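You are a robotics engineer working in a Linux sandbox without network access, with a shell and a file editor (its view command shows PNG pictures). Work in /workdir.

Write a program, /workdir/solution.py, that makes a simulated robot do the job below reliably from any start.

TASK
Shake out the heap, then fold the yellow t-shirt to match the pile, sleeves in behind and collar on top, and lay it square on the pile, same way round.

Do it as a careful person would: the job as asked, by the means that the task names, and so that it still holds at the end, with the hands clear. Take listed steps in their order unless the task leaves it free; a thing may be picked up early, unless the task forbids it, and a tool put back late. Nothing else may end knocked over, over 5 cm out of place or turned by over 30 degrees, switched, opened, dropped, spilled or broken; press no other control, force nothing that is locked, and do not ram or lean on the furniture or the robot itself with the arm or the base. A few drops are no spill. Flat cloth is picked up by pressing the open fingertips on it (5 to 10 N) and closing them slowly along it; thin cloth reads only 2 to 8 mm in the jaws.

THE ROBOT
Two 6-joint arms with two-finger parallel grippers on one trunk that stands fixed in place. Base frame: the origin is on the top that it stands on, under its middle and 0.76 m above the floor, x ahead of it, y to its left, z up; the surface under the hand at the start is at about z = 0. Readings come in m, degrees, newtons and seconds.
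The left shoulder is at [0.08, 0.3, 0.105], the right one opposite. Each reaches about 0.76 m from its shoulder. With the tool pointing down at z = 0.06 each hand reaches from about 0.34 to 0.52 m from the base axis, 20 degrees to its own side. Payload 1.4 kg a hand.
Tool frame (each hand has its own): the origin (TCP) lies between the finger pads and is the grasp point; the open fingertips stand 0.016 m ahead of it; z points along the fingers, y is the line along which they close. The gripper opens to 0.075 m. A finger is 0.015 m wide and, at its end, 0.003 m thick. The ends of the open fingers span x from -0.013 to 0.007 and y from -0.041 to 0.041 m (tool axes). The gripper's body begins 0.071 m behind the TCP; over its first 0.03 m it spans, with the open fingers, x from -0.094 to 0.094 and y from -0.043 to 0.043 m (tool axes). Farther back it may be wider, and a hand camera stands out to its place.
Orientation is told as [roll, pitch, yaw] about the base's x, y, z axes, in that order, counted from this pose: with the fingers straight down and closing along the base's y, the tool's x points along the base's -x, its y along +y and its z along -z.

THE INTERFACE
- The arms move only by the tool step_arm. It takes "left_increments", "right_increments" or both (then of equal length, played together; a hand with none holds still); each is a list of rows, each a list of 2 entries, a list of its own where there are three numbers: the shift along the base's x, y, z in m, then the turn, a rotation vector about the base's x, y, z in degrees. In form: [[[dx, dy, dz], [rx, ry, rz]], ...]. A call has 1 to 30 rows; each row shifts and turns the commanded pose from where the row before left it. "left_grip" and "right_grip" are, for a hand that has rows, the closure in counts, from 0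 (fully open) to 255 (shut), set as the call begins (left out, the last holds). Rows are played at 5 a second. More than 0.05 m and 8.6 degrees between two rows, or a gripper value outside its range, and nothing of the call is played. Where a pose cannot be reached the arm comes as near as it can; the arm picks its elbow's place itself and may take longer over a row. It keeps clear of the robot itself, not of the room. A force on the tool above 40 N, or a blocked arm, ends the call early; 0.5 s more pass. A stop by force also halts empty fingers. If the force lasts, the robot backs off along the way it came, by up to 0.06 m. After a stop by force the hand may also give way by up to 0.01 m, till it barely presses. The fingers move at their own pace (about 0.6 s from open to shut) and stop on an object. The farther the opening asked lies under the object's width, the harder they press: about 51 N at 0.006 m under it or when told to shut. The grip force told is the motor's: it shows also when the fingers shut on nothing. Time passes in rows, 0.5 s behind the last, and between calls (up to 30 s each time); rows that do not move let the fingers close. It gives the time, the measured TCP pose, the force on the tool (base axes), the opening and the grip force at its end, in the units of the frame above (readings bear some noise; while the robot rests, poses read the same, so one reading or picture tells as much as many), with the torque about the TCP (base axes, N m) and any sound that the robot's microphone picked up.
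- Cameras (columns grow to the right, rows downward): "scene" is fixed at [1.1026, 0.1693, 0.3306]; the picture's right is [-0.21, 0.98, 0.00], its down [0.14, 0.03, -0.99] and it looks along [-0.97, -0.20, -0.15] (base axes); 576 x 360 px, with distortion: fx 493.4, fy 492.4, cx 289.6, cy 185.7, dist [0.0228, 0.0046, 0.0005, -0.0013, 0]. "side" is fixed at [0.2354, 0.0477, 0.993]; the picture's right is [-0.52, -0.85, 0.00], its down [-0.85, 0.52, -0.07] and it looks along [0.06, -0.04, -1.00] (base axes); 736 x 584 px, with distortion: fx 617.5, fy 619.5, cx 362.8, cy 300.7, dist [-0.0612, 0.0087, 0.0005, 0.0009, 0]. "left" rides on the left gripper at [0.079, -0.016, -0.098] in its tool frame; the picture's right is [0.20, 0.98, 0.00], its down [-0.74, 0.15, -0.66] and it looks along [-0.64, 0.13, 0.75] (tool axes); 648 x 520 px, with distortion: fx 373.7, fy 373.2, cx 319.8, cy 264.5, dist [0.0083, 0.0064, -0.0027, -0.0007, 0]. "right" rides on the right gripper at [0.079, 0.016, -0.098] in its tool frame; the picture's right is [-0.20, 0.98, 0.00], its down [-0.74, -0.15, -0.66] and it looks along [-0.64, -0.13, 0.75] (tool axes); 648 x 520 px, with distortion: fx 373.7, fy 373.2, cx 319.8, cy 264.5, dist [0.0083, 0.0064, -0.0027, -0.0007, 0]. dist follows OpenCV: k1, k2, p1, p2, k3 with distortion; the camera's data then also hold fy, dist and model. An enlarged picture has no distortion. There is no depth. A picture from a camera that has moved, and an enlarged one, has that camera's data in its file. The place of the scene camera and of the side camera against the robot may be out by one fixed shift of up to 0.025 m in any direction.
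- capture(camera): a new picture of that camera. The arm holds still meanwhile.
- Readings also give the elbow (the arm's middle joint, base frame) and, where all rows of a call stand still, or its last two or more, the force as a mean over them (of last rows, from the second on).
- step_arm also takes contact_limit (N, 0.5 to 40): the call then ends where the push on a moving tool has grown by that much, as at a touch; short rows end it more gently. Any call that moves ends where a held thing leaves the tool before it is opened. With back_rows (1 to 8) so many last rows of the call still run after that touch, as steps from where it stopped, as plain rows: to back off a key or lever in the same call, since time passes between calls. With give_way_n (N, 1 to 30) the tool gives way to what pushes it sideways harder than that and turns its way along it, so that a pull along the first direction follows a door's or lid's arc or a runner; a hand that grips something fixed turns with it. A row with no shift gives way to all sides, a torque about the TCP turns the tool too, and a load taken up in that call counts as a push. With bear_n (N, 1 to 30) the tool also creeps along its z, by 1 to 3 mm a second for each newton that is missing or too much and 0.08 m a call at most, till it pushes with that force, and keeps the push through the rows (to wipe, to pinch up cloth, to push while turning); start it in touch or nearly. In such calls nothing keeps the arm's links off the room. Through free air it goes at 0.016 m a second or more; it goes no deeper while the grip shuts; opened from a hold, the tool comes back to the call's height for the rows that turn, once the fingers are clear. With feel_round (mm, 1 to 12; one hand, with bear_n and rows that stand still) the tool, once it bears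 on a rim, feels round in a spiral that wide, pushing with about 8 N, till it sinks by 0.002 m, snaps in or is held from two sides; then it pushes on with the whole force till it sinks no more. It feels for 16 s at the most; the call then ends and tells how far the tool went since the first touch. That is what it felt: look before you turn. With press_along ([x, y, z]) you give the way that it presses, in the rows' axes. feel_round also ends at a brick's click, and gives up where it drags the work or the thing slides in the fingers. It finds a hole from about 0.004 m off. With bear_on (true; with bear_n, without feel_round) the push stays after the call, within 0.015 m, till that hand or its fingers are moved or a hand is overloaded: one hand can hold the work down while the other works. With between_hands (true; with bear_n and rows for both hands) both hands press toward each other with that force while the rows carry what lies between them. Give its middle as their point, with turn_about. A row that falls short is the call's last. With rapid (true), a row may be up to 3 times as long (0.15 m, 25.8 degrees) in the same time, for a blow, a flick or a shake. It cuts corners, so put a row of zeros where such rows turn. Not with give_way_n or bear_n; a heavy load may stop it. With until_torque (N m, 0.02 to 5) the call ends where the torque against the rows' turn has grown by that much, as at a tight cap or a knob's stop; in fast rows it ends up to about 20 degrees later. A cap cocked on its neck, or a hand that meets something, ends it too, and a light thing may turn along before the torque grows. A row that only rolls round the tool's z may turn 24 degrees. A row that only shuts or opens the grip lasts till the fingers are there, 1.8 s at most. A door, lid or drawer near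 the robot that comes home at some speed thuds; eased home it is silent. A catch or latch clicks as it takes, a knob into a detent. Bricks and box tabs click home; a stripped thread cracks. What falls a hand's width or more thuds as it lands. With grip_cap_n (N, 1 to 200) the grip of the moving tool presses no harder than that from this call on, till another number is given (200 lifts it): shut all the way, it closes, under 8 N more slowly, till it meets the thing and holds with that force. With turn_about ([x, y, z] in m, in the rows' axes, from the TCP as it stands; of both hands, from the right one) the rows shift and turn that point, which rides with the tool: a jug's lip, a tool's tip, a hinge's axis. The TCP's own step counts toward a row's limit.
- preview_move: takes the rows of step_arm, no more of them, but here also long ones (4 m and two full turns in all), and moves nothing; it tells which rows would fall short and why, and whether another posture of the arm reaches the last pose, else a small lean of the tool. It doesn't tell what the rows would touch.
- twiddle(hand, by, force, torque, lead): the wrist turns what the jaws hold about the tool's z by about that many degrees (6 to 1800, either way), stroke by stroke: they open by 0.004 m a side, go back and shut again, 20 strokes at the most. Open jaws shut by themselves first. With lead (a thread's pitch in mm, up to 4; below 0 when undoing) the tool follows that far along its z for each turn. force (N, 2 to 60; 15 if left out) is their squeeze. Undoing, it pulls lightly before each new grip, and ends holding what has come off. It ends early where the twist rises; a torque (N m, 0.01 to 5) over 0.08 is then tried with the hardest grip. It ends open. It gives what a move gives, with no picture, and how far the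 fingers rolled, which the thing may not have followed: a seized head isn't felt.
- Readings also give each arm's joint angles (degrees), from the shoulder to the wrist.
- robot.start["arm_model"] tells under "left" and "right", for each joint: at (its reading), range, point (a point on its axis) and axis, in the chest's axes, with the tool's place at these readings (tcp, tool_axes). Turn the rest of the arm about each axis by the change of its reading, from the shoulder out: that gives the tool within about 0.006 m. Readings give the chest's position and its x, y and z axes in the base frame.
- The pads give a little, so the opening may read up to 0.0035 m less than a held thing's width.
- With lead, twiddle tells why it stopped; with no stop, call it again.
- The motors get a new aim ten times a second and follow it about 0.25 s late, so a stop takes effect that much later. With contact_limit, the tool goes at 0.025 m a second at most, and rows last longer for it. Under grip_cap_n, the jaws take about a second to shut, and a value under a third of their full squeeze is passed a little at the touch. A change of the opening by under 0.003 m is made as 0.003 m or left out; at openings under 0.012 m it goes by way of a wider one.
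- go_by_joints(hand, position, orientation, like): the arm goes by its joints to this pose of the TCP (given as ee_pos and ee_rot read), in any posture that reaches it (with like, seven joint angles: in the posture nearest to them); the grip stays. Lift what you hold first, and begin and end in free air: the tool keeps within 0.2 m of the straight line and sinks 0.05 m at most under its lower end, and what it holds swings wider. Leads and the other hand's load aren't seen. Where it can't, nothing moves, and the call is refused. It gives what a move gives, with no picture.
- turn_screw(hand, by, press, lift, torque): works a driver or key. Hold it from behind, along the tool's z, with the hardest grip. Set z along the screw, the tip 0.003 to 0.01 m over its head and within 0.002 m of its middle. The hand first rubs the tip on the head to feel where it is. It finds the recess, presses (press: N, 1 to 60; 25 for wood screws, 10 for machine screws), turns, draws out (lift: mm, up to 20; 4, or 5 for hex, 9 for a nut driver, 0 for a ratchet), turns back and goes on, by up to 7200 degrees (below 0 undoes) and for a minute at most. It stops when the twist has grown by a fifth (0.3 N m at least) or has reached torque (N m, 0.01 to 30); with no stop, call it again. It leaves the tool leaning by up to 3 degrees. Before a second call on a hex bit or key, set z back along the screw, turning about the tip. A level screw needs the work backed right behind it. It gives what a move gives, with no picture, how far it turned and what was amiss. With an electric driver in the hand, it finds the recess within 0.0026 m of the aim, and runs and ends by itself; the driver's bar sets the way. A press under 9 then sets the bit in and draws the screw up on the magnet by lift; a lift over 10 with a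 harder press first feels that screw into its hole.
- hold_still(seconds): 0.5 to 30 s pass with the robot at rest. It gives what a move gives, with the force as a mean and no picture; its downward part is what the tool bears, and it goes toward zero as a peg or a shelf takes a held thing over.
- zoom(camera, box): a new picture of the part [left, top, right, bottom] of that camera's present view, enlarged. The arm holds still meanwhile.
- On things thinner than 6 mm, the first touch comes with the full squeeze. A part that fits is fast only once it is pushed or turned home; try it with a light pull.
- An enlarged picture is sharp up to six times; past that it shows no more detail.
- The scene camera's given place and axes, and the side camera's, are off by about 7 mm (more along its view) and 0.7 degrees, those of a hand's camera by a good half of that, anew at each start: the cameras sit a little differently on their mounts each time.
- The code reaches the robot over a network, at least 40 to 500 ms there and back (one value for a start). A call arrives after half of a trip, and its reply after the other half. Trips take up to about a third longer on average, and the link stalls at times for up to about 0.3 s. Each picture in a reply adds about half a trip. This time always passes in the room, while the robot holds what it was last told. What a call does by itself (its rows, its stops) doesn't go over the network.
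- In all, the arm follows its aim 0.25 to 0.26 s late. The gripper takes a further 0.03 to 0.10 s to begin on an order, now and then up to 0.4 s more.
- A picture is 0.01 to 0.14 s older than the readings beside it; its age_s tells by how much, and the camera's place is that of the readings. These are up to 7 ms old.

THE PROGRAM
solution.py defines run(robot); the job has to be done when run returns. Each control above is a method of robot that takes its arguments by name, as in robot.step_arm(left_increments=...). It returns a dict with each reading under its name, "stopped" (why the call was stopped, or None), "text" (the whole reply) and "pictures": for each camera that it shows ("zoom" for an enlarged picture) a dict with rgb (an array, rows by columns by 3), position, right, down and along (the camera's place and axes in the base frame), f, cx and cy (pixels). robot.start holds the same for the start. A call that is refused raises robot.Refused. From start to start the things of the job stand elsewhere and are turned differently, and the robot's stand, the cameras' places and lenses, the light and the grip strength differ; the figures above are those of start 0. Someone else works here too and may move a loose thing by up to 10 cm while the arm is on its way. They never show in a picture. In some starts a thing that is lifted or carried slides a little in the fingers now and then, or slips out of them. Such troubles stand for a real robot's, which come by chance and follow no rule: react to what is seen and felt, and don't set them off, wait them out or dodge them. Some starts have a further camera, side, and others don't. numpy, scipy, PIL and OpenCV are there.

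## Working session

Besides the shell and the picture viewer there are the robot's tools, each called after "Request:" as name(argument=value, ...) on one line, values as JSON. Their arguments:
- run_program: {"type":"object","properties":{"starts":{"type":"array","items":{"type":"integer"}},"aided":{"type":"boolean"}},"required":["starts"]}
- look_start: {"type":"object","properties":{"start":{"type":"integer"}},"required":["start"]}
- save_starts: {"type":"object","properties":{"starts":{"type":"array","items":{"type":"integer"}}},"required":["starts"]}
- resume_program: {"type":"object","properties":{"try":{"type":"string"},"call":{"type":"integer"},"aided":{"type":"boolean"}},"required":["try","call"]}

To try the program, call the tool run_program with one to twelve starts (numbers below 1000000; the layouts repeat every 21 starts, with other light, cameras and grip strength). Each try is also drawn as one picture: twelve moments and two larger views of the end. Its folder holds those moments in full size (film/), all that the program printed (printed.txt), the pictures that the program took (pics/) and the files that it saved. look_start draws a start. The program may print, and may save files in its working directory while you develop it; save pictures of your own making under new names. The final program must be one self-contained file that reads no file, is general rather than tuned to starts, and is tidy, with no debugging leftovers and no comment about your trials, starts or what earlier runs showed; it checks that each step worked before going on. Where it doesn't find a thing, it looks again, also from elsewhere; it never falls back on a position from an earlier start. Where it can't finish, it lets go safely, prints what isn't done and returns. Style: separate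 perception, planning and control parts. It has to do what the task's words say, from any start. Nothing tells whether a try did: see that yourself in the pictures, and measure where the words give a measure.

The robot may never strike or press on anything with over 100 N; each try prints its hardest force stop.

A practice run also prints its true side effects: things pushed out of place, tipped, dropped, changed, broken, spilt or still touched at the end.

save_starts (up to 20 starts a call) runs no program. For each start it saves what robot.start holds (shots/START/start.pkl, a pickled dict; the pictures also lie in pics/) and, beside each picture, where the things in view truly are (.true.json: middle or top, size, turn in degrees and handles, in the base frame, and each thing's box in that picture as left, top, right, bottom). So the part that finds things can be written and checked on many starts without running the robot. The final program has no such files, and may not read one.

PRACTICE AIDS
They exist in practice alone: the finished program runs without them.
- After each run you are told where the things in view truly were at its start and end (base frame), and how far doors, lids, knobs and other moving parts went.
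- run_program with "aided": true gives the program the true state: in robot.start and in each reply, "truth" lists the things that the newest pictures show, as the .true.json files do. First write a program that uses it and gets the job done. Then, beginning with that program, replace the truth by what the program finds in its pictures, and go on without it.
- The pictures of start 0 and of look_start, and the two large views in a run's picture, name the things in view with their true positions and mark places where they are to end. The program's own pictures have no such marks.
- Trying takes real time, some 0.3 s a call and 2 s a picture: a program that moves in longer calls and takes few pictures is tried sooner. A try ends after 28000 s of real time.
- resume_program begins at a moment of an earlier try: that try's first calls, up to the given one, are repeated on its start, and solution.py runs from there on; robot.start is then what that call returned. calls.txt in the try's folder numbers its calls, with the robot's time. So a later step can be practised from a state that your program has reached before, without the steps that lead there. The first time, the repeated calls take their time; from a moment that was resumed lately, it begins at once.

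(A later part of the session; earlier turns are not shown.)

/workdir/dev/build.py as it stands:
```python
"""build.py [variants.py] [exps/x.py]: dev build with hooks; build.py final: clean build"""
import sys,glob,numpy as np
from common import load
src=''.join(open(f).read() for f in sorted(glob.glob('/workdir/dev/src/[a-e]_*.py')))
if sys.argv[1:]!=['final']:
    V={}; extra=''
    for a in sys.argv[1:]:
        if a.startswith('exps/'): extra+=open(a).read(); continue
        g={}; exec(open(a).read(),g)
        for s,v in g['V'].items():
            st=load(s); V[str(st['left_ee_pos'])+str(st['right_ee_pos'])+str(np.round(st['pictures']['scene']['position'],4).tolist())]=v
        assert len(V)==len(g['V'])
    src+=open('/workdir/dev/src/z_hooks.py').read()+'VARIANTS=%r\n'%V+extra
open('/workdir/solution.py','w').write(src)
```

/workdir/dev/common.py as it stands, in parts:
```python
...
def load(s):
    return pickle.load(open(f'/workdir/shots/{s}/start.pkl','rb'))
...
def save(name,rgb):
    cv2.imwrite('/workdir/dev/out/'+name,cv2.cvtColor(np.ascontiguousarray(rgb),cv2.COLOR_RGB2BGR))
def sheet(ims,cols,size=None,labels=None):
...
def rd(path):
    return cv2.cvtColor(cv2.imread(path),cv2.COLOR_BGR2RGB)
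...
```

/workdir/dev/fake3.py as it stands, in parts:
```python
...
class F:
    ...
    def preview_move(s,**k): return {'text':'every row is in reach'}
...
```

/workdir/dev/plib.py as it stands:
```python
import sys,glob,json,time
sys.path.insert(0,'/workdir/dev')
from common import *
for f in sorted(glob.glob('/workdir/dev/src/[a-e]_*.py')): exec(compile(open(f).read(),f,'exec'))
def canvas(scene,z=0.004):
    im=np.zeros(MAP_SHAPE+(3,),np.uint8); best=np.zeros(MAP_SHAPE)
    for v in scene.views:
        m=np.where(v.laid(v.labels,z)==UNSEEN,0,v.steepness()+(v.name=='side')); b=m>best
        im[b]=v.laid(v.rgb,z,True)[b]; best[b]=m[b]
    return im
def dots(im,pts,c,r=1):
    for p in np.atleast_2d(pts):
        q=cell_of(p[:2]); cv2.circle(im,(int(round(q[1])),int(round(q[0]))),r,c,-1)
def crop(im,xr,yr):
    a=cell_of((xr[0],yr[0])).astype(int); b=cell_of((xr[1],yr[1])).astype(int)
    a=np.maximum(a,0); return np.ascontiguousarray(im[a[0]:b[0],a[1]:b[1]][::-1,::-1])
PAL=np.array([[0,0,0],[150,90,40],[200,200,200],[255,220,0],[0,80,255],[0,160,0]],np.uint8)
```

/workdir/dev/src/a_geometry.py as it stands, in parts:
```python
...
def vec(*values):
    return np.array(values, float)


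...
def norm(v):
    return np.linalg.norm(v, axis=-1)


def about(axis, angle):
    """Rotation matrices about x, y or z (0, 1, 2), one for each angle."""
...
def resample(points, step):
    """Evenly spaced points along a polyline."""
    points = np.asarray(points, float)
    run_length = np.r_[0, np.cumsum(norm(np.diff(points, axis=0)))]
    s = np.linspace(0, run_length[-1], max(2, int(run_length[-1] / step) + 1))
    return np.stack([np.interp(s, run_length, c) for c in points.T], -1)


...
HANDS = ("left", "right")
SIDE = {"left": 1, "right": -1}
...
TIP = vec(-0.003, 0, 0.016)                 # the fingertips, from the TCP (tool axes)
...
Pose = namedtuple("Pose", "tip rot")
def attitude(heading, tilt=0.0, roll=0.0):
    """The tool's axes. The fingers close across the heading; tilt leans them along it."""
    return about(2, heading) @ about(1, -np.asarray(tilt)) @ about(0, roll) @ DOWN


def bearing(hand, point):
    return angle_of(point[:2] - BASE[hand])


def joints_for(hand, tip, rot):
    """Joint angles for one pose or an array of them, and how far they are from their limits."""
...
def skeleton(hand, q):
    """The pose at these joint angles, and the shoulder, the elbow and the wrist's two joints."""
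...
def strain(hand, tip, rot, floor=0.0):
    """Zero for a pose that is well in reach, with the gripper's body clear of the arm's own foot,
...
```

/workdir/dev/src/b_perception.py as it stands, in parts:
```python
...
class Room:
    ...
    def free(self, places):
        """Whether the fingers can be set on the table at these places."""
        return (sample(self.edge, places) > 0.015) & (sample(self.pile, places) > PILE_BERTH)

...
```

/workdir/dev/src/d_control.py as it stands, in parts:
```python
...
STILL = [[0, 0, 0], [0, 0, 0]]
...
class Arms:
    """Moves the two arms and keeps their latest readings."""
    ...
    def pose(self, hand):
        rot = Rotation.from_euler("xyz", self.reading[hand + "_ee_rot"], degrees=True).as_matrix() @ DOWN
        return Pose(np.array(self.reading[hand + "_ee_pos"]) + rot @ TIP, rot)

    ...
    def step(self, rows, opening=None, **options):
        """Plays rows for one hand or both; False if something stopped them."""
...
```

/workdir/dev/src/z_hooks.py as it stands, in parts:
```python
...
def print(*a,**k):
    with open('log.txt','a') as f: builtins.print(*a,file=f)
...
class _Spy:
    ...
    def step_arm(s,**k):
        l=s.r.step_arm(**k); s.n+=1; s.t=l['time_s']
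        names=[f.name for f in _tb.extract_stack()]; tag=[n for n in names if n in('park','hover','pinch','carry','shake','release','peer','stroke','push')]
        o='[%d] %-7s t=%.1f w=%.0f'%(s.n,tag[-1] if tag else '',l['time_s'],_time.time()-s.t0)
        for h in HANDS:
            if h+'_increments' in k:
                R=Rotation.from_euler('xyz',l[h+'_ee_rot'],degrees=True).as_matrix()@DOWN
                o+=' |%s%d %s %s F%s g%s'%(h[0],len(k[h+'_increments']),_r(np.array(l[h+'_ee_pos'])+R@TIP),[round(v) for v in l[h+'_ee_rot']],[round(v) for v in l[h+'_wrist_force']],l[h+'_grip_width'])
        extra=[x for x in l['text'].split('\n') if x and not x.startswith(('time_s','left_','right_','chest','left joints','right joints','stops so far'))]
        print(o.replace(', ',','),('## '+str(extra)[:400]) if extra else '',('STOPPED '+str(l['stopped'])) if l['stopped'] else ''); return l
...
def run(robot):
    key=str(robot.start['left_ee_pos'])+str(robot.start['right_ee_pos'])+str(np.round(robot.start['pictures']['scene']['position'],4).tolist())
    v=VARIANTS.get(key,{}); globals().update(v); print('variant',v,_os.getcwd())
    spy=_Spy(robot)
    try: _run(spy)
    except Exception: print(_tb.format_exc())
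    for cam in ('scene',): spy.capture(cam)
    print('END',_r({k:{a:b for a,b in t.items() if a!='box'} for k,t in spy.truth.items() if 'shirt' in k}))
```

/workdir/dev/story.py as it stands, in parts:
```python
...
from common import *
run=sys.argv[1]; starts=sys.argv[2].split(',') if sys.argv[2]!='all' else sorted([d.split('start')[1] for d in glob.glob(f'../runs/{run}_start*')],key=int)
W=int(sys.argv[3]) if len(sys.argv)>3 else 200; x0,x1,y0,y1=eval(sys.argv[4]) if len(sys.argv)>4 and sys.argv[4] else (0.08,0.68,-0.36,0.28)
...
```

```bash
cd /workdir/dev; python3 - <<'EOF'
s=open('src/z_hooks.py').read()
s=s.replace("    key=str(robot.start['left_ee_pos'])+str(robot.start['right_ee_pos'])+str(np.round(robot.start['pictures']['scene']['position'],4).tolist())\n",
"    robot.start.setdefault('pictures',{})\n    key='scene' in robot.start['pictures'] and str(robot.start['left_ee_pos'])+str(robot.start['right_ee_pos'])+str(np.round(robot.start['pictures']['scene']['position'],4).tolist())\n")
s=s.replace("o+=' |%s%d %s %s F%s g%s'%(","o+=' |%s%d %s %s F%s g%s'%(")
open('src/z_hooks.py','w').write(s)
EOF
python3 build.py exps/e1.py
```

```text
(no output)
```

Request:
resume_program(try="010_start2", call=49, aided=true)

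```text
start 2: the program ran to its end; ended at 153 s after 43 calls; force stops 0; side effects: none; picture: runs/012_start2/film.png
truly, at the start (base frame, m): yellow t-shirt middle [0.205, 0.066, 0.033], its own corners (two of the hem, then the upper outer ends) [[0.131, 0.049, 0.002], [0.182, 0.064, 0.001], [0.257, -0.027, 0.001], [0.139, 0.129, 0.001]], the middle of its top edge [0.284, 0.045, 0.003], 19% lying open; folded blue t-shirt middle [0.339, 0.272, 0.031], turned -100.0 degrees; folded green t-shirt middle [0.336, 0.259, 0.01], turned -102.0 degrees; glass middle [0.635, 0.228, 0.045], turned -174.0 degrees; water carafe middle [0.66, 0.378, 0.105], turned 180.0 degrees; orange middle [0.57, 0.563, 0.038], turned -177.0 degrees; fruit bowl middle [0.605, 0.553, 0.036], turned -180.0 degrees; apple middle [0.642, 0.554, 0.037], turned -179.0 degrees
truly, at the end (base frame, m): yellow t-shirt middle [0.207, -0.053, 0.03], its own corners (two of the hem, then the upper outer ends) [[0.254, -0.012, 0.002], [0.25, -0.145, 0.005], [0.231, -0.189, 0.001], [0.221, 0.028, 0.001]], the middle of its top edge [0.205, -0.031, 0.003], 21% lying open; folded blue t-shirt middle [0.34, 0.277, 0.031], turned -100.0 degrees; folded green t-shirt middle [0.336, 0.26, 0.01], turned -102.0 degrees; water carafe middle [0.66, 0.378, 0.105], turned 180.0 degrees; glass middle [0.635, 0.228, 0.045], turned -174.0 degrees
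```

```bash
cd /workdir; d=$(ls -t runs | head -1); echo $d; cut -c1-230 runs/$d/log.txt | grep -v "pic " | head -90; ls runs/$d runs/$d/pics
```

```text
012_start2
variant {} /workdir/runs/012_start2
    LOOK 1 views 1 area 0.1307 centre [0.367, -0.045] shift [-0.01, -0.003] TRUTH c [0.345, -0.043, 0.006] top 0.027 open 0.85 neck [0.152, -0.037, 0.002]
    find_collar [([0.142,-0.039],-1.1),3.2765,0.0081]
    find_flat [([0.136,-0.04],-0.8),0.9646,[0.0,0.1667],0.0]
    plan_tuck ([1],({'left': [0.183,0.05,0.0,-0.818,0.0,0.0],'right': [0.562,0.033,0.0,-0.818,38.0,0.0]},'->',{'left': [0.183,0.055,0.014,-0.818,0.0,-30.0],'right': [0.563,0.038,0.014,-0.818,44.0,-6.0]}))
[2] hover   t=99.9 w=5 |l10 [0.184,0.049,0.054] [-1,0,-1] F[1,-1,1] g0.034 |r10 [0.562,0.032,0.053] [0,-38,-1] F[-10,-7,-2] g0.034  
    offset_seen [[-0.004,-0.01],0.0004]
    offset_seen [[0.01,0.006],0.0011]
[5] pinch   t=101.3 w=11 |l1 [0.178,0.042,0.012] [0,0,-1] F[0,0,0] g0.034 |r1 [0.567,0.04,0.014] [0,-38,-1] F[-9,-9,-1] g0.034  
[6] pinch   t=102.8 w=19 |l4 [0.178,0.041,0.007] [0,0,-1] F[2,-3,6] g0.034 |r4 [0.575,0.042,0.014] [1,-39,-1] F[-6,-6,1] g0.034  
[7] pinch   t=106.8 w=56 |l3 [0.18,0.037,0.006] [-1,0,-1] F[1,-1,10] g0.0044 |r3 [0.592,0.048,0.014] [3,-41,-2] F[-3,0,6] g0.002 ## ['the right forearm leant on something, up to 6 N'] 
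[8] pinch   t=107.6 w=64 |l1 [0.179,0.046,0.014] [1,0,-1] F[1,1,-3] g0.0044 |r1 [0.59,0.047,0.011] [2,-40,-2] F[-4,-1,6] g0.002 ## ['right hand out of reach, approached as far as the arm can: row 1 (row 1: the arm is stretched; sh
[9] carry   t=108.4 w=72 |l8 [0.182,0.045,0.013] [1,-1,-1] F[1,0,0] g0.0044 |r8 [0.59,0.048,0.017] [3,-41,-2] F[-2,-1,1] g0.002 ## ['left hand out of reach, approached as far as the arm can: row 1 (row 1: the arm would meet the ot
[10] carry   t=109.4 w=83 |l8 [0.183,0.042,0.018] [1,-1,-1] F[1,0,0] g0.0044 |r8 [0.594,0.047,0.033] [4,-42,-3] F[-4,-3,1] g0.002 ## ['left hand out of reach, approached as far as the arm can: row 2 (row 2: the arm would meet the 
[11] carry   t=110.1 w=89 |l8 [0.184,0.042,0.018] [1,-1,-1] F[1,0,1] g0.0044 |r8 [0.588,0.043,0.022] [2,-40,-2] F[-4,-4,-1] g0.002 ## ['stopped in row 1 (left hand): the arm was blocked (arm near the other arm); the commanded pose
[12] carry   t=111.9 w=103 |l14 [0.185,-0.007,0.059] [-21,-1,0] F[1,1,0] g0.0041 |r14 [0.579,-0.006,0.067] [-18,-53,-3] F[-3,-3,0] g0.002 ## ['left hand out of reach, approached as far as the arm can: row 6 (row 6: the arm would m
[13] carry   t=113.2 w=111 |l11 [0.18,-0.026,0.078] [-24,0,-1] F[0,0,-1] g0.0041 |r11 [0.574,-0.047,0.09] [-26,-54,-1] F[5,7,1] g0.002 ## ['left hand out of reach, approached as far as the arm can: row 3 (row 3: the arm would meet
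[14] carry   t=115.1 w=123 |l6 [0.177,0.042,0.017] [-30,0,-1] F[2,-3,0] g0.0041 |r6 [0.573,0.042,0.022] [-6,-45,-2] F[-9,-8,-2] g0.002  
[17] release t=117.6 w=141 |l6 [0.177,0.044,0.11] [-30,1,-1] F[0,1,-2] g0.0262 |r6 [0.574,0.042,0.112] [1,-51,-7] F[-8,-7,-3] g0.0258  
[18] park    t=120.1 w=144 |l9 [0.354,0.297,0.34] [-7,56,131] F[-1,-2,-4] g0.0 |r9 [0.356,-0.296,0.343] [8,55,-131] F[0,4,-3] g0.0  
    LOOK 19 views 1 area 0.1067 centre [0.367, -0.063] shift [-0.008, -0.005] TRUTH c [0.346, -0.046, 0.008] top 0.032 open 0.7 neck [0.151, -0.025, 0.002]
edges [0.1027, 0.1009, 0.1017, 0.0937]
    plan_tuck ([-1],({'left': [0.18,-0.118,0.0,-0.818,0.0,0.0],'right': [0.56,-0.111,0.0,-0.818,18.0,0.0]},'->',{'left': [0.18,-0.123,0.014,-0.818,0.0,6.0],'right': [0.56,-0.116,0.014,-0.818,18.0,30.0]}))
[20] hover   t=122.8 w=149 |l10 [0.214,-0.097,0.15] [-11,2,9] F[-4,5,-3] g0.034 |r10 [0.552,-0.134,0.149] [12,-24,-14] F[-4,-2,-2] g0.034 ## ['left hand out of reach, approached as far as the arm can: row 8 (row 8: the arm would m
[21] park    t=125.0 w=151 |l7 [0.357,0.296,0.338] [-7,55,131] F[2,3,4] g0.0 |r7 [0.355,-0.298,0.338] [7,56,-131] F[1,-2,3] g0.0  
    LOOK 22 views 1 area 0.1067 centre [0.367, -0.063] shift [-0.008, -0.005] TRUTH c [0.346, -0.046, 0.008] top 0.032 open 0.7 neck [0.151, -0.025, 0.002]
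edges [0.1624, 0.1669, 0.1515, 0.1459]
    plan_half ([],({'left': [0.361,-0.037,0.0,-90.818,18.0,0.0],'right': [0.36,-0.161,0.0,89.182,18.0,0.0]},'->',{'left': [0.401,-0.037,0.024,-90.818,18.0,-7.0],'right': [0.4,-0.161,0.024,89.182,18.0,19.0]}))
[23] hover   t=128.9 w=157 |l14 [0.361,-0.036,0.045] [-1,-17,-90] F[4,-5,3] g0.0401 |r14 [0.361,-0.159,0.053] [0,-18,89] F[1,0,1] g0.0401  
    offset_seen [[0.0,0.0],0.0]
    offset_seen [[-0.004,0.01],0.0007]
[26] pinch   t=130.3 w=163 |l1 [0.361,-0.033,0.013] [0,-18,-91] F[2,-2,2] g0.0401 |r1 [0.355,-0.154,0.009] [0,-18,90] F[2,1,3] g0.0401  
[27] pinch   t=131.8 w=175 |l4 [0.36,-0.035,0.011] [1,-18,-92] F[1,0,3] g0.0401 |r4 [0.357,-0.152,0.006] [0,-18,89] F[0,-1,4] g0.0401  
[28] pinch   t=137.8 w=225 |l3 [0.362,-0.036,0.009] [1,-18,-92] F[0,1,8] g0.0037 |r3 [0.359,-0.152,0.005] [-1,-18,89] F[-1,-4,8] g0.0037  
[29] pinch   t=138.7 w=233 |l1 [0.361,-0.036,0.011] [1,-18,-91] F[-3,6,1] g0.0034 |r1 [0.354,-0.153,0.012] [0,-17,89] F[-1,-2,-2] g0.0037 ## ['left hand out of reach, approached as far as the arm can: row 1 (row 1: the arm would m
[30] carry   t=139.5 w=239 |l11 [0.352,-0.035,0.024] [0,-18,-90] F[0,2,-4] g0.0034 |r11 [0.347,-0.153,0.026] [0,-17,89] F[5,0,1] g0.0037 ## ['right hand out of reach, approached as far as the arm can: row 1 (row 1: the arm would m
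[31] carry   t=140.6 w=246 |l11 [0.337,-0.033,0.044] [0,-16,-90] F[6,-5,0] g0.0034 |r11 [0.336,-0.151,0.04] [0,-18,89] F[0,-1,0] g0.0037 ## ['right hand out of reach, approached as far as the arm can: row 2 (row 2: the arm would m
[32] carry   t=143.2 w=264 |l10 [0.193,-0.044,0.253] [24,-20,-93] F[0,4,-6] g0.0034 |r10 [0.193,-0.143,0.245] [-8,-33,90] F[0,2,4] g0.0037  
[35] carry   t=144.9 w=279 |l13 [0.209,-0.028,0.211] [11,-15,-90] F[-1,2,-2] g0.0034 |r13 [0.211,-0.145,0.206] [-5,-23,90] F[1,-2,6] g0.0037 ## ['left hand out of reach, approached as far as the arm can: row 3 (row 3: the arm woul
[36] carry   t=146.0 w=285 |l12 [0.209,-0.029,0.207] [10,-15,-90] F[-1,8,-10] g0.0034 |r12 [0.212,-0.149,0.195] [-4,-21,89] F[0,-2,5] g0.0037 ## ['left hand out of reach, approached as far as the arm can: row 2 (row 2: the arm wou
[37] carry   t=146.8 w=290 |l11 [0.21,-0.029,0.206] [9,-15,-90] F[-1,5,-5] g0.0034 |r11 [0.212,-0.149,0.195] [-4,-20,89] F[-2,-4,2] g0.0034 ## ['left hand out of reach, approached as far as the arm can: row 1 (row 1: the arm would
[40] release t=149.8 w=309 |l6 [0.215,-0.052,0.311] [19,-36,-96] F[0,0,-1] g0.0255 |r6 [0.234,-0.13,0.282] [-18,-31,95] F[2,-2,2] g0.0255  
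[41] park    t=152.7 w=313 |l11 [0.353,0.297,0.343] [-7,55,131] F[2,2,4] g0.0 |r11 [0.355,-0.294,0.34] [7,55,-131] F[1,0,1] g0.0  
    LOOK 42 views 1 area 0.0311 centre [0.21, -0.056] shift [-0.009, -0.001] TRUTH c [0.207, -0.053, 0.03] top 0.117 open 0.21 neck [0.205, -0.031, 0.003]
END {'yellow t-shirt': {'name': 'yellow t-shirt', 'centre': [0.207, -0.053, 0.03], 'corners': [[0.164, -0.184, 0.015], [0.24, -0.211, 0.016], [0.264, 0.036, 0.002], [0.134, 0.051, 0.007]], 'top_z': 0.117, 'own_corners': [[0.254, -
runs/012_start2:
calls.txt
film
film.png
log.txt
map_001.png
map_019.png
map_022.png
map_042.png
pics
pre_015.png
pre_038.png
printed.txt
solution.py

runs/012_start2/pics:
065_side.json
065_side.png
066_side.json
066_side.png
068_left.json
068_left.png
069_right.json
069_right.png
083_side.json
083_side.png
084_scene.json
084_scene.png
087_side.json
087_side.png
091_side.json
091_side.png
093_left.json
093_left.png
094_right.json
094_right.png
104_scene.json
104_scene.png
105_side.json
105_side.png
109_side.json
109_side.png
110_scene.json
110_scene.png
113_side.json
113_side.png
114_scene.json
114_scene.png
```

```bash
cd /workdir; grep -o "## .*" runs/012_start2/log.txt | cut -c1-420; cd dev; cat > v2.py <<'EOF'
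import sys,glob
from common import *
d='../runs/'+sys.argv[1]; W=int(sys.argv[2]); ims=[]
for n in sys.argv[3:]:
    f=glob.glob(f'{d}/pics/*{n}*.png')+glob.glob(f'{d}/{n}*.png'); im=rd(f[0])
    if f[0].split('/')[-1][:3] in('map','pre'): im=im[int(0.15/0.002):int(0.8/0.002),int(0.3/0.002):int(1.1/0.002)][::-1,::-1]
    im=cv2.resize(im,(W,int(W*im.shape[0]/im.shape[1])),interpolation=cv2.INTER_CUBIC); o=np.zeros((int(W*0.82),W,3),np.uint8); o[:len(im)]=im[:len(o)]; cv2.putText(o,n,(3,14),0,0.5,(255,0,0),1); ims.append(o)
out=sheet(ims,min(len(ims),1600//W)); save('m.png',out); print(out.shape)
EOF
python3 v2.py 012_start2 530 083_side 084_scene map_019 104_scene 105_side 110_scene
```

```text
## ['the right forearm leant on something, up to 6 N'] 
## ['right hand out of reach, approached as far as the arm can: row 1 (row 1: the arm is stretched; short by 0.017 m and 0.0 degrees)'] 
## ['left hand out of reach, approached as far as the arm can: row 1 (row 1: the arm would meet the other arm; short by 0.018 m and 1.0 degrees)', 'right hand out of reach, approached as far as the arm can: row 1 (row 1: the arm would meet the other arm; short by 0.018 m and 1.0 degrees)', 'stopped in row 1 (left hand): the arm was blocked (arm near the other arm); the commanded pose is now the measu STOPPED stopped 
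## ['left hand out of reach, approached as far as the arm can: row 2 (row 2: the arm would meet the other arm; short by 0.014 m and 0.0 degrees)', 'right hand out of reach, approached as far as the arm can: row 2 (row 2: the arm would meet the other arm; short by 0.018 m and 1.0 degrees)', 'stopped in row 2 (left hand): the arm was blocked (forearm on the other arm); the commanded pose is now the mea STOPPED stopped 
## ['stopped in row 1 (left hand): the arm was blocked (arm near the other arm); the commanded pose is now the measured one'] STOPPED stopped in row 1 (left hand): the arm was blocked (arm near the other arm); the commanded pose is now the measured one
## ['left hand out of reach, approached as far as the arm can: row 6 (row 6: the arm would meet the other arm; short by 0.004 m and 0.0 degrees)', 'stopped in row 6 (left hand): the arm was blocked (arm near the other arm); the commanded pose is now the measured one'] STOPPED stopped in row 6 (left hand): the arm was blocked (arm near the other arm); the commanded pose is now the measured one
## ['left hand out of reach, approached as far as the arm can: row 3 (row 3: the arm would meet the other arm; short by 0.023 m and 2.0 degrees)'] 
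## ['left hand out of reach, approached as far as the arm can: row 8 (row 8: the arm would meet the other arm; short by 0.047 m and 11.0 degrees)', 'right hand out of reach, approached as far as the arm can: row 8 (row 8: the arm would meet the other arm; short by 0.031 m and 11.0 degrees)'] 
## ['left hand out of reach, approached as far as the arm can: row 1 (row 1: the arm would meet the other arm; short by 0.009 m and 0.0 degrees)'] 
## ['right hand out of reach, approached as far as the arm can: row 1 (row 1: the arm would meet the other arm; short by 0.005 m and 0.0 degrees)'] 
## ['right hand out of reach, approached as far as the arm can: row 2 (row 2: the arm would meet the other arm; short by 0.014 m and 0.0 degrees)'] 
## ['left hand out of reach, approached as far as the arm can: row 3 (row 3: the arm would meet the other arm; short by 0.021 m and 7.0 degrees)'] 
## ['left hand out of reach, approached as far as the arm can: row 2 (row 2: the arm would meet the other arm; short by 0.018 m and 6.0 degrees)'] 
## ['left hand out of reach, approached as far as the arm can: row 1 (row 1: the arm would meet the other arm; short by 0.014 m and 5.0 degrees)'] 
(868, 1590, 3)
```

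View /workdir/dev/out/m.png

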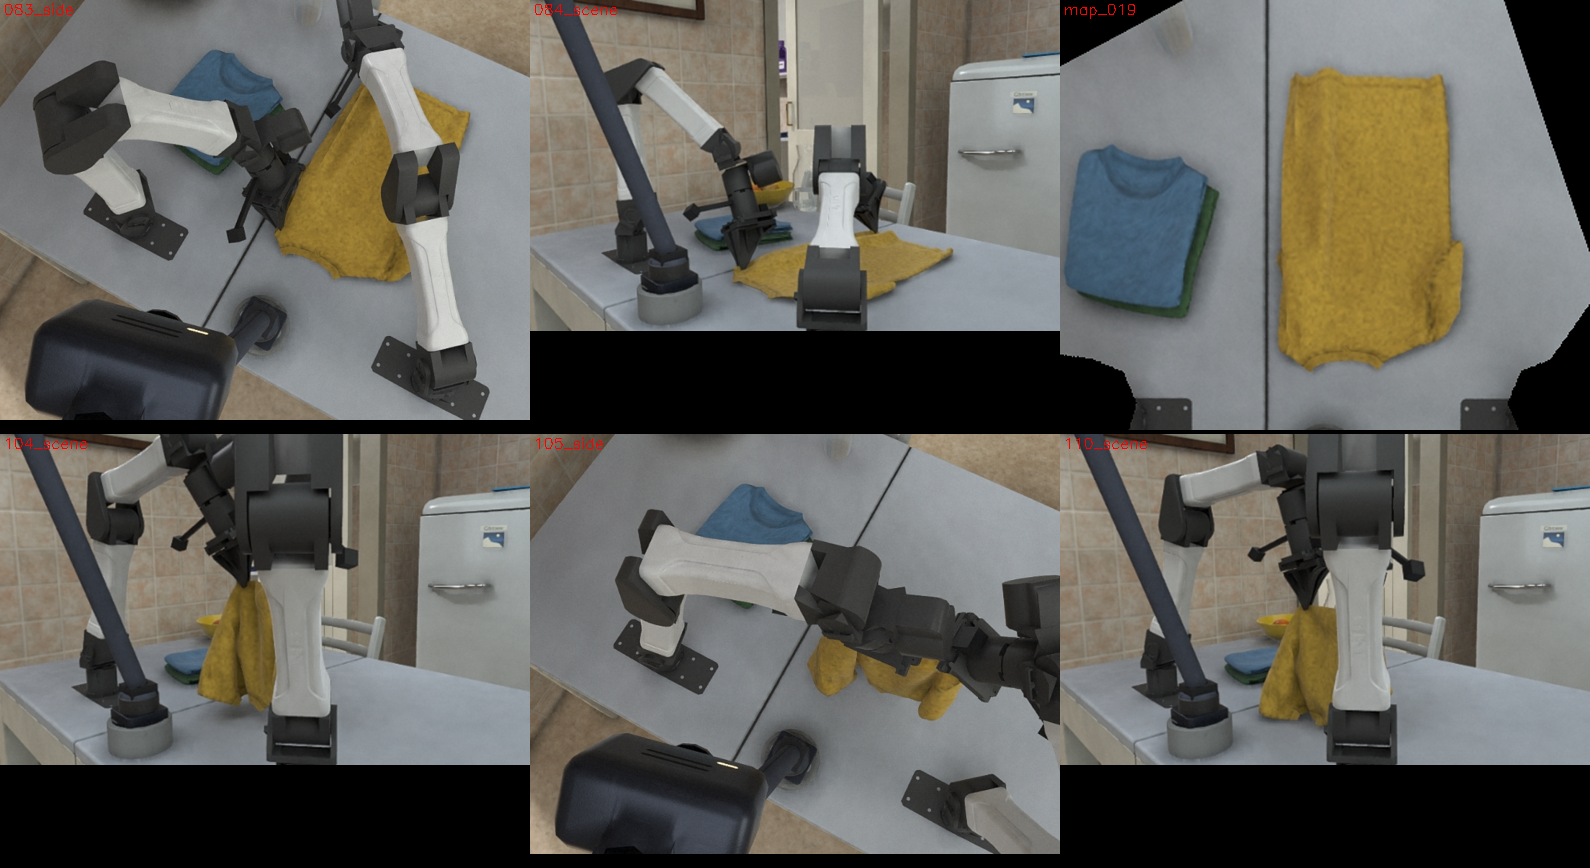

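```bash
cd /workdir/dev; cat > exps/e2.py <<'EOF'
import re
def _survey(robot):
    rng=np.random.default_rng(int(robot.start['left_ee_pos'][0]*1e4)+int(robot.start['right_ee_pos'][2]*1e4))
    arms=Arms(robot); arms.step({h:[STILL]*3 for h in HANDS},0.034); out=[]; t0=_time.time()
    def rand(hand,near=None):
        while 1:
            tip=vec(rng.uniform(0.14,0.58),rng.uniform(-0.15,0.15),rng.uniform(0,0.28)) if near is None else near
            rot=attitude(bearing(hand,tip)+rng.uniform(-90,90),rng.uniform(-20,50),rng.uniform(-35,35))
            if strain(hand,tip,rot)==0 and joints_for(hand,tip,rot)[1]>8: return Pose(tip,rot)
            if near is not None and rng.random()<0.02: return None
    def gap(a,b):
        P=[np.vstack([resample(np.vstack([skeleton(h,joints_for(h,*p)[0])[1],p.tip]),0.02)]) for h,p in zip(HANDS,(a,b))]
        return norm(P[0][:,None]-P[1]).min()
    def rows(hand,poses):
        here=arms.pose(hand); r=[]
        for p in poses:
            r.append([(p.tip-p.rot@TIP-here.tip+here.rot@TIP).tolist(),Rotation.from_matrix(p.rot@here.rot.T).as_rotvec(degrees=True).tolist()]); here=p
        return r
    while len(out)<350 and _time.time()-t0<330:
        a=rand('left'); b=rand('right',a.tip+vec(rng.normal(0,0.06),-0.06,0)) if rng.random()<0.55 else rand('right')
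        if b is None or not 0.03<gap(a,b)<0.085: continue
        far=None
        for d in (0.03,0.05,0.07,0.09):
            fa,fb=Pose(a.tip+vec(0,d,0),a.rot),Pose(b.tip-vec(0,d,0),b.rot)
            if min(joints_for('left',*fa)[1],joints_for('right',*fb)[1])<6 or strain('left',*fa)+strain('right',*fb)>0: break
            if gap(fa,fb)>0.15: far=(fa,fb); break
        if far is None: continue
        k={}
        for h,f,e in zip(HANDS,far,(a,b)):
            q0,q1=joints_for(h,*arms.pose(h))[0],joints_for(h,*f)[0]
            k[h+'_increments']=rows(h,[skeleton(h,q)[0] for q in np.linspace(q0,q1,5)[1:]]+[e])
        try: txt=robot.preview_move(**k)['text']
        except robot.Refused as e: txt='REFUSED '+str(e)
        out.append(([tuple(p) for p in far],[tuple(a),tuple(b)],txt))
    _pickle.dump(out,open('survey.pkl','wb')); print(len(out),_time.time()-t0)
def run(robot):
    try: _survey(robot)
    except Exception: print(_tb.format_exc())
EOF
python3 build.py exps/e2.py
```

```text
(no output)
```

Request:
run_program(starts=[2,4,5,6], aided=true)

```text
start 2: the program ran to its end; ended at 55 s after 351 calls; force stops 0; side effects: none; picture: runs/013_start2/film.png
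truly, at the start (base frame, m): yellow t-shirt middle [0.205, 0.066, 0.033], its own corners (two of the hem, then the upper outer ends) [[0.131, 0.049, 0.002], [0.182, 0.064, 0.001], [0.257, -0.027, 0.001], [0.139, 0.129, 0.001]], the middle of its top edge [0.284, 0.045, 0.003], 19% lying open; folded blue t-shirt middle [0.339, 0.272, 0.031], turned -100.0 degrees; folded green t-shirt middle [0.336, 0.259, 0.01], turned -102.0 degrees; glass middle [0.635, 0.228, 0.045], turned -174.0 degrees; water carafe middle [0.66, 0.378, 0.105], turned 180.0 degrees; orange middle [0.57, 0.563, 0.038], turned -177.0 degrees; fruit bowl middle [0.605, 0.553, 0.036], turned -180.0 degrees; apple middle [0.642, 0.554, 0.037], turned -179.0 degrees
truly, at the end (base frame, m): yellow t-shirt middle [0.205, 0.066, 0.033], its own corners (two of the hem, then the upper outer ends) [[0.131, 0.049, 0.002], [0.182, 0.064, 0.001], [0.257, -0.027, 0.001], [0.139, 0.129, 0.001]], the middle of its top edge [0.284, 0.045, 0.003], 19% lying open; folded blue t-shirt middle [0.339, 0.272, 0.031], turned -100.0 degrees; folded green t-shirt middle [0.336, 0.259, 0.01], turned -102.0 degrees; glass middle [0.635, 0.228, 0.045], turned -174.0 degrees; water carafe middle [0.66, 0.378, 0.105], turned 180.0 degrees; orange middle [0.57, 0.563, 0.038], turned -177.0 degrees; fruit bowl middle [0.605, 0.553, 0.036], turned -180.0 degrees; apple middle [0.642, 0.554, 0.037], turned -179.0 degrees

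start 4: the program ran to its end; ended at 23 s after 351 calls; force stops 0; side effects: none; picture: runs/013_start4/film.png
truly, at the start (base frame, m): yellow t-shirt middle [0.204, 0.036, 0.033], its own corners (two of the hem, then the upper outer ends) [[0.127, 0.039, 0.002], [0.181, 0.04, 0.001], [0.229, -0.067, 0.001], [0.157, 0.115, 0.001]], the middle of its top edge [0.274, -0.005, 0.003], 19% lying open; folded blue t-shirt middle [0.324, 0.264, 0.031], turned -67.0 degrees; folded green t-shirt middle [0.326, 0.256, 0.01], turned -70.0 degrees; glass middle [0.616, 0.263, 0.045], turned -170.0 degrees; water carafe middle [0.66, 0.378, 0.105], turned 180.0 degrees; orange middle [0.57, 0.563, 0.038], turned -177.0 degrees; fruit bowl middle [0.605, 0.553, 0.036], turned -180.0 degrees; apple middle [0.642, 0.554, 0.037], turned -179.0 degrees
truly, at the end (base frame, m): yellow t-shirt middle [0.204, 0.036, 0.033], its own corners (two of the hem, then the upper outer ends) [[0.127, 0.039, 0.002], [0.181, 0.04, 0.001], [0.229, -0.067, 0.001], [0.157, 0.115, 0.001]], the middle of its top edge [0.274, -0.005, 0.003], 19% lying open; folded blue t-shirt middle [0.324, 0.264, 0.031], turned -67.0 degrees; folded green t-shirt middle [0.326, 0.256, 0.01], turned -70.0 degrees; glass middle [0.616, 0.263, 0.045], turned -170.0 degrees; water carafe middle [0.66, 0.378, 0.105], turned 180.0 degrees; orange middle [0.57, 0.563, 0.038], turned -177.0 degrees; fruit bowl middle [0.605, 0.553, 0.036], turned -180.0 degrees; apple middle [0.642, 0.554, 0.037], turned -179.0 degrees

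start 5: the program ran to its end; ended at 66 s after 351 calls; force stops 0; side effects: none; picture: runs/013_start5/film.png
truly, at the start (base frame, m): yellow t-shirt middle [0.229, 0.043, 0.033], its own corners (two of the hem, then the upper outer ends) [[0.153, 0.037, 0.002], [0.206, 0.045, 0.001], [0.267, -0.055, 0.001], [0.172, 0.115, 0.001]], the middle of its top edge [0.304, 0.012, 0.003], 18% lying open; folded blue t-shirt middle [0.299, 0.301, 0.031], turned -70.0 degrees; folded green t-shirt middle [0.301, 0.296, 0.01], turned -73.0 degrees; water carafe middle [0.66, 0.378, 0.105], turned 180.0 degrees; glass middle [0.657, 0.221, 0.045], turned -178.0 degrees; orange middle [0.57, 0.563, 0.038], turned -177.0 degrees; fruit bowl middle [0.605, 0.553, 0.036], turned -180.0 degrees; apple middle [0.642, 0.554, 0.037], turned -179.0 degrees
truly, at the end (base frame, m): yellow t-shirt middle [0.229, 0.043, 0.033], its own corners (two of the hem, then the upper outer ends) [[0.153, 0.037, 0.002], [0.206, 0.045, 0.001], [0.267, -0.055, 0.001], [0.172, 0.115, 0.001]], the middle of its top edge [0.304, 0.012, 0.003], 18% lying open; folded blue t-shirt middle [0.299, 0.301, 0.031], turned -70.0 degrees; folded green t-shirt middle [0.301, 0.296, 0.01], turned -73.0 degrees; water carafe middle [0.66, 0.378, 0.105], turned 180.0 degrees; glass middle [0.657, 0.221, 0.045], turned -178.0 degrees; orange middle [0.57, 0.563, 0.038], turned -177.0 degrees; fruit bowl middle [0.605, 0.553, 0.036], turned -180.0 degrees; apple middle [0.642, 0.554, 0.037], turned -179.0 degrees

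start 6: the program ran to its end; ended at 114 s after 351 calls; force stops 0; side effects: none; picture: runs/013_start6/film.png
truly, at the start (base frame, m): yellow t-shirt middle [0.198, 0.059, 0.033], its own corners (two of the hem, then the upper outer ends) [[0.131, 0.022, 0.002], [0.176, 0.05, 0.001], [0.273, -0.016, 0.001], [0.117, 0.102, 0.001]], the middle of its top edge [0.279, 0.061, 0.003], 19% lying open; folded blue t-shirt middle [0.307, 0.287, 0.031], turned -88.0 degrees; folded green t-shirt middle [0.307, 0.279, 0.01], turned -90.0 degrees; glass middle [0.631, 0.273, 0.045], turned 171.0 degrees; water carafe middle [0.66, 0.378, 0.105], turned 180.0 degrees; orange middle [0.57, 0.563, 0.038], turned -177.0 degrees; fruit bowl middle [0.605, 0.553, 0.036], turned -180.0 degrees
truly, at the end (base frame, m): yellow t-shirt middle [0.198, 0.059, 0.033], its own corners (two of the hem, then the upper outer ends) [[0.131, 0.022, 0.002], [0.176, 0.05, 0.001], [0.273, -0.016, 0.001], [0.117, 0.102, 0.001]], the middle of its top edge [0.279, 0.061, 0.003], 19% lying open; folded blue t-shirt middle [0.307, 0.287, 0.031], turned -88.0 degrees; folded green t-shirt middle [0.307, 0.279, 0.01], turned -90.0 degrees; glass middle [0.631, 0.273, 0.045], turned 171.0 degrees; water carafe middle [0.66, 0.378, 0.105], turned 180.0 degrees; orange middle [0.57, 0.563, 0.038], turned -177.0 degrees; fruit bowl middle [0.605, 0.553, 0.036], turned -180.0 degrees
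```

```bash
cd /workdir; cat runs/013_start*/log.txt; python3 -c "
import pickle
o=pickle.load(open('runs/013_start2/survey.pkl','rb'))
for x in o[:8]: print(repr(x[2][:600]))"
```

```text
350 167.6320629119873
350 133.56577563285828
350 176.09806942939758
350 227.99317693710327
'every row is in reach'
'every row is in reach'
'left hand would fall short: row 5 (row 5: the arm would meet the other arm; short by 0.021 m and 0.0 degrees; another posture of the arm reaches the last pose)\nright hand would fall short: row 5 (row 5: the arm would meet the other arm; short by 0.021 m and 0.0 degrees; another posture of the arm reaches the last pose)'
'every row is in reach'
'left hand would fall short: row 5 (row 5: the arm would meet the other arm; short by 0.029 m and 0.0 degrees; another posture of the arm reaches the last pose)\nright hand would fall short: row 5 (row 5: the arm would meet the other arm; short by 0.02 m and 0.0 degrees; another posture of the arm reaches the last pose)'
'every row is in reach'
'every row is in reach'
'left hand would fall short: row 5 (row 5: the arm would meet the other arm; short by 0.032 m and 0.0 degrees; another posture of the arm reaches the last pose)\nright hand would fall short: row 5 (row 5: the arm would meet the other arm; short by 0.031 m and 0.0 degrees; another posture of the arm reaches the last pose)'
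```

```bash
cd /workdir/dev; cat > fit1.py <<'EOF'
from plib import *
import re,collections
D=[x for f in glob.glob('../runs/013_start*/survey.pkl') for x in pickle.load(open(f,'rb'))]
B=[];C=[];cnt=collections.Counter()
for far,near,txt in D:
    if txt.startswith('every'): C.append(near); continue
    sh={h:re.search(h+r' hand would fall short: row 5 \(row 5: the arm would meet the other arm; short by ([\d.]+) m and 0.0',txt) for h in HANDS}
    if len(txt.split('\n'))!=sum(v is not None for v in sh.values()): cnt[re.sub(r'[\d.]+','#',txt)[:110]]+=1; continue
    B.append([(p[0]+vec(0,SIDE[h]*(float(sh[h][1]) if sh[h] else 0),0),p[1]) for h,p in zip(HANDS,near)])
print(len(B),len(C),cnt.most_common(6))
def frames(S):
    out=[]
    for k,h in enumerate(HANDS):
        tip=np.array([s[k][0] for s in S]); rot=np.array([s[k][1] for s in S]); q=joints_for(h,tip,rot)[0]
        pts=np.array([skeleton(h,x)[1] for x in q]); pitch=q[:,3]-90+q[:,1]+q[:,2]
        W=about(2,q[:,0])@about(1,pitch); Y=W@about(2,q[:,4])
        out.append((tip,rot,pts,W,Y))
    return out
pickle.dump((frames(B),frames(C)),open('out/fit1.pkl','wb'))
FB,FC=frames(B),frames(C)
names=['upper','elbow','fore','flex','link','wrist','body','palm','finger','motor','cam','rail']
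def spheres(F,p):
    tip,rot,pts,W,Y=F; s,e,f,w=pts.transpose(1,0,2); T=lambda *v: tip+rot@vec(*v)
    L=[(s+(e-s)*a,p[0]) for a in(0.3,0.5,0.7,0.85)]+[(e,p[1])]+[(e+(f-e)*a,p[2]) for a in(0.2,0.4,0.6,0.8)]+[(f,p[3]),((f+w)/2+W@vec(0,0,p[12]),p[4]),(w+W@vec(0,0,p[13]),p[5]),
       (T(0,0,-0.15),p[6]),(T(0,0,-0.11),p[7]),(T(0,0,-0.06),p[8]),(T(0,0,-0.025),p[8]*0.7),(T(p[14],0,p[15]),p[9]),(T(0.082,0,-0.114),p[10]),(T(0,0.03,-0.085),p[11]),(T(0,-0.03,-0.085),p[11])]
    return np.stack([l[0] for l in L],1),np.array([l[1] for l in L])
def gaps(F,p,full=False):
    (a,r),(b,_)=spheres(F[0],p),spheres(F[1],p); d=(norm(a[:,:,None]-b[:,None])-r[:,None]-r).reshape(len(a),-1)
    return d if full else d.min(1)
p0=vec(0.05,0.06,0.045,0.05,0.045,0.045,0.04,0.04,0.03,0.04,0.02,0.025,0,0,-0.05,-0.18)
f=lambda p: np.r_[gaps(FB,p),np.minimum(gaps(FC,p),0),0.03*(p-p0)]
p=optimize.least_squares(f,p0,loss='soft_l1',f_scale=0.004).x
print(dict(zip(names+list('abcd'),p.round(4)))); g=gaps(FB,p); print('B',np.percentile(g,[0,1,5,25,50,75,95,99,100]).round(4)); print('C',np.percentile(gaps(FC,p),[0,1,5,25,50]).round(4))
k=gaps(FB,p,1).argmin(1); print(sorted(collections.Counter(np.r_[k//20,k%20].tolist()).items()))
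EOF
python3 fit1.py
```

```text
533 837 [('left hand would fall short: row #, # (row #: the arm would meet the other arm; short by # m and # degrees; ano', 13), ('left hand would fall short: row # (row #: the arm would meet the other arm; short by # m and # degrees; anothe', 11), ('left hand would fall short: row #, #, # (row #: the arm would meet the other arm; short by # m and # degrees; ', 4), ("left hand would fall short: row #, # (row #: the arm would meet the robot's body; short by # m and # degrees; ", 1), ('right hand would fall short: row #, #, # (row #: the arm would meet the other arm; short by # m and # degrees;', 1)]
{'upper': np.float64(0.0194), 'elbow': np.float64(0.0613), 'fore': np.float64(0.0214), 'flex': np.float64(0.0479), 'link': np.float64(0.0145), 'wrist': np.float64(0.0283), 'body': np.float64(0.0201), 'palm': np.float64(-0.0189), 'finger': np.float64(0.0219), 'motor': np.float64(0.0282), 'cam': np.float64(0.01), 'rail': np.float64(0.0123), 'a': np.float64(-0.003), 'b': np.float64(0.0784), 'c': np.float64(-0.0632), 'd': np.float64(-0.1221)}
B [-0.0256 -0.0202 -0.0147 -0.0038  0.0025  0.0078  0.0269  0.042   0.0577]
C [-0.0475 -0.0309 -0.0141  0.0146  0.0339]
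[(4, 9), (6, 4), (7, 5), (8, 2), (9, 128), (11, 685), (12, 26), (14, 4), (15, 15), (16, 141), (17, 18), (18, 17), (19, 12)]
```

```bash
cd /workdir/dev; cat > fit2.py <<'EOF'
from plib import *
import collections
FB,FC=pickle.load(open('out/fit1.pkl','rb'))
def links(F):
    tip,rot,pts,W,Y=F; s,e,f,w=pts.transpose(1,0,2); n=W[:,:,1]
    def fr(a,b): x=(b-a)/norm(b-a)[:,None]; return np.stack([x,n,np.cross(x,n)],-1)
    return {'U':(e,fr(s,e)),'F':(f,fr(e,f)),'W':(w,W),'Y':(w,Y),'T':(tip,rot)}
LB,LC=[[links(F) for F in S] for S in (FB,FC)]
# link, x,y,z,r, mirrored in y
M=[('U',-0.16,0,0,0.035,0),('U',-0.1,0,0,0.035,0),('U',-0.05,0,0,0.04,0),('U',0,0.02,0,0.04,1),('F',-0.22,0.015,0.04,0.035,1),('F',-0.16,0,0.04,0.035,0),('F',-0.11,0,0.03,0.035,0),('F',-0.06,0,0.01,0.035,0),
   ('F',0,0.01,0,0.038,1),('W',-0.04,0,0.05,0.03,0),('W',0,0,0.075,0.032,0),('W',0,0,0.045,0.032,0),('Y',0,0,0,0.03,0),('Y',0.035,0,0,0.03,0),('Y',0.07,0,0,0.03,0),('T',-0.06,0,-0.1,0.025,0),('T',0.0,0.025,-0.08,0.022,1),('T',0,0.02,-0.035,0.018,1),('T',0,0.02,-0.005,0.01,1),('T',0.082,0,-0.114,0.012,0)]
p0=np.array([m[1:5] for m in M],float); free=np.ones(p0.shape,bool); free[:,1]=[m[5] for m in M]
def sph(L,P):
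    c=[];r=[];idx=[]
    for k,(m,p) in enumerate(zip(M,P)):
        for s in((1,-1) if m[5] else(1,)): o,R=L[m[0]]; c.append(o+R@(p[:3]*(1,s,1))); r.append(p[3]); idx.append(k)
    return np.stack(c,1),np.array(r),np.array(idx)
def gaps(LL,P,soft=0.0,who=False):
    (a,r,i),(b,_,_)=sph(LL[0],P),sph(LL[1],P); d2=(a*a).sum(2)[:,:,None]+(b*b).sum(2)[:,None]-2*a@b.transpose(0,2,1); d=(np.sqrt(d2)-r[:,None]-r).reshape(len(a),-1)
    if who: k=d.argmin(1); return np.r_[i[k//len(r)],i[k%len(r)]]
    m=d.min(1)
    return m if not soft else (d*np.exp(-(d-m[:,None])/soft)).sum(1)/np.exp(-(d-m[:,None])/soft).sum(1)
def full(x): P=p0.copy(); P[free]=x; return P
x=p0[free]
for soft,reg in((0.004,0.3),(0.001,0.12)):
    f=lambda x: np.r_[gaps(LB,full(x),soft),np.minimum(gaps(LC,full(x),soft),0),reg*(x-p0[free])]
    x=optimize.least_squares(f,x,loss='soft_l1',f_scale=0.004,max_nfev=25,x_scale=0.01).x
    P=full(x); print('B',np.percentile(gaps(LB,P),[0,1,5,25,50,75,95,99,100]).round(4)); print('C',np.percentile(gaps(LC,P),[0,1,5,25,50]).round(4))
c=collections.Counter(gaps(LB,P,who=True).tolist())
for k,(m,p) in enumerate(zip(M,P)): print(m[0],p.round(3),m[5],c[k])
EOF
time python3 fit2.py
```

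```text
B [-0.0255 -0.0204 -0.0136 -0.0045  0.0007  0.0062  0.015   0.0255  0.0372]
C [-0.0346 -0.0213 -0.009   0.0032  0.0129]
B [-0.0217 -0.0192 -0.0112 -0.0033  0.0014  0.0064  0.0175  0.0251  0.0414]
C [-0.0425 -0.0168 -0.006   0.0044  0.0142]
U [-0.161  0.     0.002  0.033] 0 0
U [-0.148  0.     0.002  0.035] 0 2
U [-0.039  0.    -0.046  0.017] 0 3
U [0.009 0.053 0.008 0.035] 1 2
F [-0.195  0.041  0.042  0.024] 1 2
F [-0.162  0.     0.044  0.025] 0 0
F [-0.109  0.     0.036  0.034] 0 10
F [-0.061  0.     0.015  0.02 ] 0 3
F [-0.006  0.039 -0.002  0.017] 1 63
W [-0.028  0.     0.075  0.026] 0 224
W [0.018 0.    0.094 0.016] 0 371
W [-0.001  0.     0.03   0.021] 0 87
Y [0.019 0.    0.003 0.02 ] 0 34
Y [0.032 0.    0.    0.009] 0 1
Y [0.035 0.    0.005 0.006] 0 0
T [-0.109  0.    -0.11   0.01 ] 0 90
T [-0.012  0.046 -0.093  0.009] 1 55
T [-0.048  0.025 -0.036  0.005] 1 47
T [-0.011  0.059  0.019  0.008] 1 40
T [ 0.092  0.    -0.127  0.017] 0 32
real	1m38.524s
user	1m14.352s
sys	0m28.036s
```

```bash
cd /workdir/dev; python3 - <<'EOF'
s=open('fit2.py').read()
a=s.index("M=[");b=s.index("p0=np.array")
s=s[:a]+"""M=[('U',-0.15,0,0,0.036,0),('U',-0.1,0,0,0.036,0),('U',-0.05,0,0,0.036,0),('U',0,0.04,0,0.038,1),('F',-0.2,0.035,0.04,0.03,1),('F',-0.155,0,0.04,0.034,0),('F',-0.105,0,0.032,0.034,0),('F',-0.055,0,0.015,0.034,0),
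   ('F',0,0.025,0,0.03,1),('W',-0.035,0,0.068,0.028,0),('W',0.005,0,0.083,0.026,0),('W',0,0,0.04,0.026,0),('Y',0.015,0,0,0.028,0),('Y',0.06,0,0,0.028,0),('T',-0.09,0,-0.105,0.018,0),('T',-0.005,0.035,-0.09,0.018,1),('T',-0.03,0.015,-0.05,0.014,1),('T',0,0.022,-0.01,0.012,1),('T',0.088,0,-0.12,0.018,0)]
"""+s[b:]
s=s.replace("((0.004,0.3),(0.001,0.12))","((0.002,1.0),)").replace("gaps(LB,full(x),soft),np","gaps(LB,full(x),soft)-0.003,np").replace("max_nfev=25","max_nfev=12").replace("loss='soft_l1',f_scale=0.004","loss='linear'")
open('fit2.py','w').write(s)
EOF
time python3 fit2.py
```

```text
B [-0.0184 -0.0161 -0.0088 -0.0018  0.0038  0.0093  0.0173  0.0262  0.0342]
C [-0.0281 -0.0149 -0.0055  0.0043  0.0143]
U [-0.15   0.     0.001  0.035] 0 2
U [-0.097  0.     0.005  0.028] 0 0
U [-0.05   0.     0.     0.036] 0 1
U [ 0.004  0.038 -0.002  0.038] 1 4
F [-0.203  0.036  0.042  0.028] 1 2
F [-0.156  0.     0.04   0.03 ] 0 3
F [-0.111  0.     0.048  0.033] 0 5
F [-0.061  0.     0.011  0.023] 0 4
F [-0.007  0.038  0.001  0.018] 1 63
W [-0.025  0.     0.076  0.025] 0 243
W [0.019 0.    0.092 0.014] 0 346
W [-0.003  0.     0.031  0.019] 0 67
Y [0.024 0.    0.002 0.021] 0 37
Y [ 0.067  0.    -0.005  0.01 ] 0 8
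T [-0.106  0.    -0.104  0.01 ] 0 109
T [-0.011  0.046 -0.092  0.009] 1 63
T [-0.053  0.025 -0.046  0.006] 1 54
T [ 0.009  0.02  -0.01   0.012] 1 20
T [ 0.086  0.    -0.117  0.016] 0 35
real	0m28.165s
user	0m23.116s
sys	0m6.338s
```

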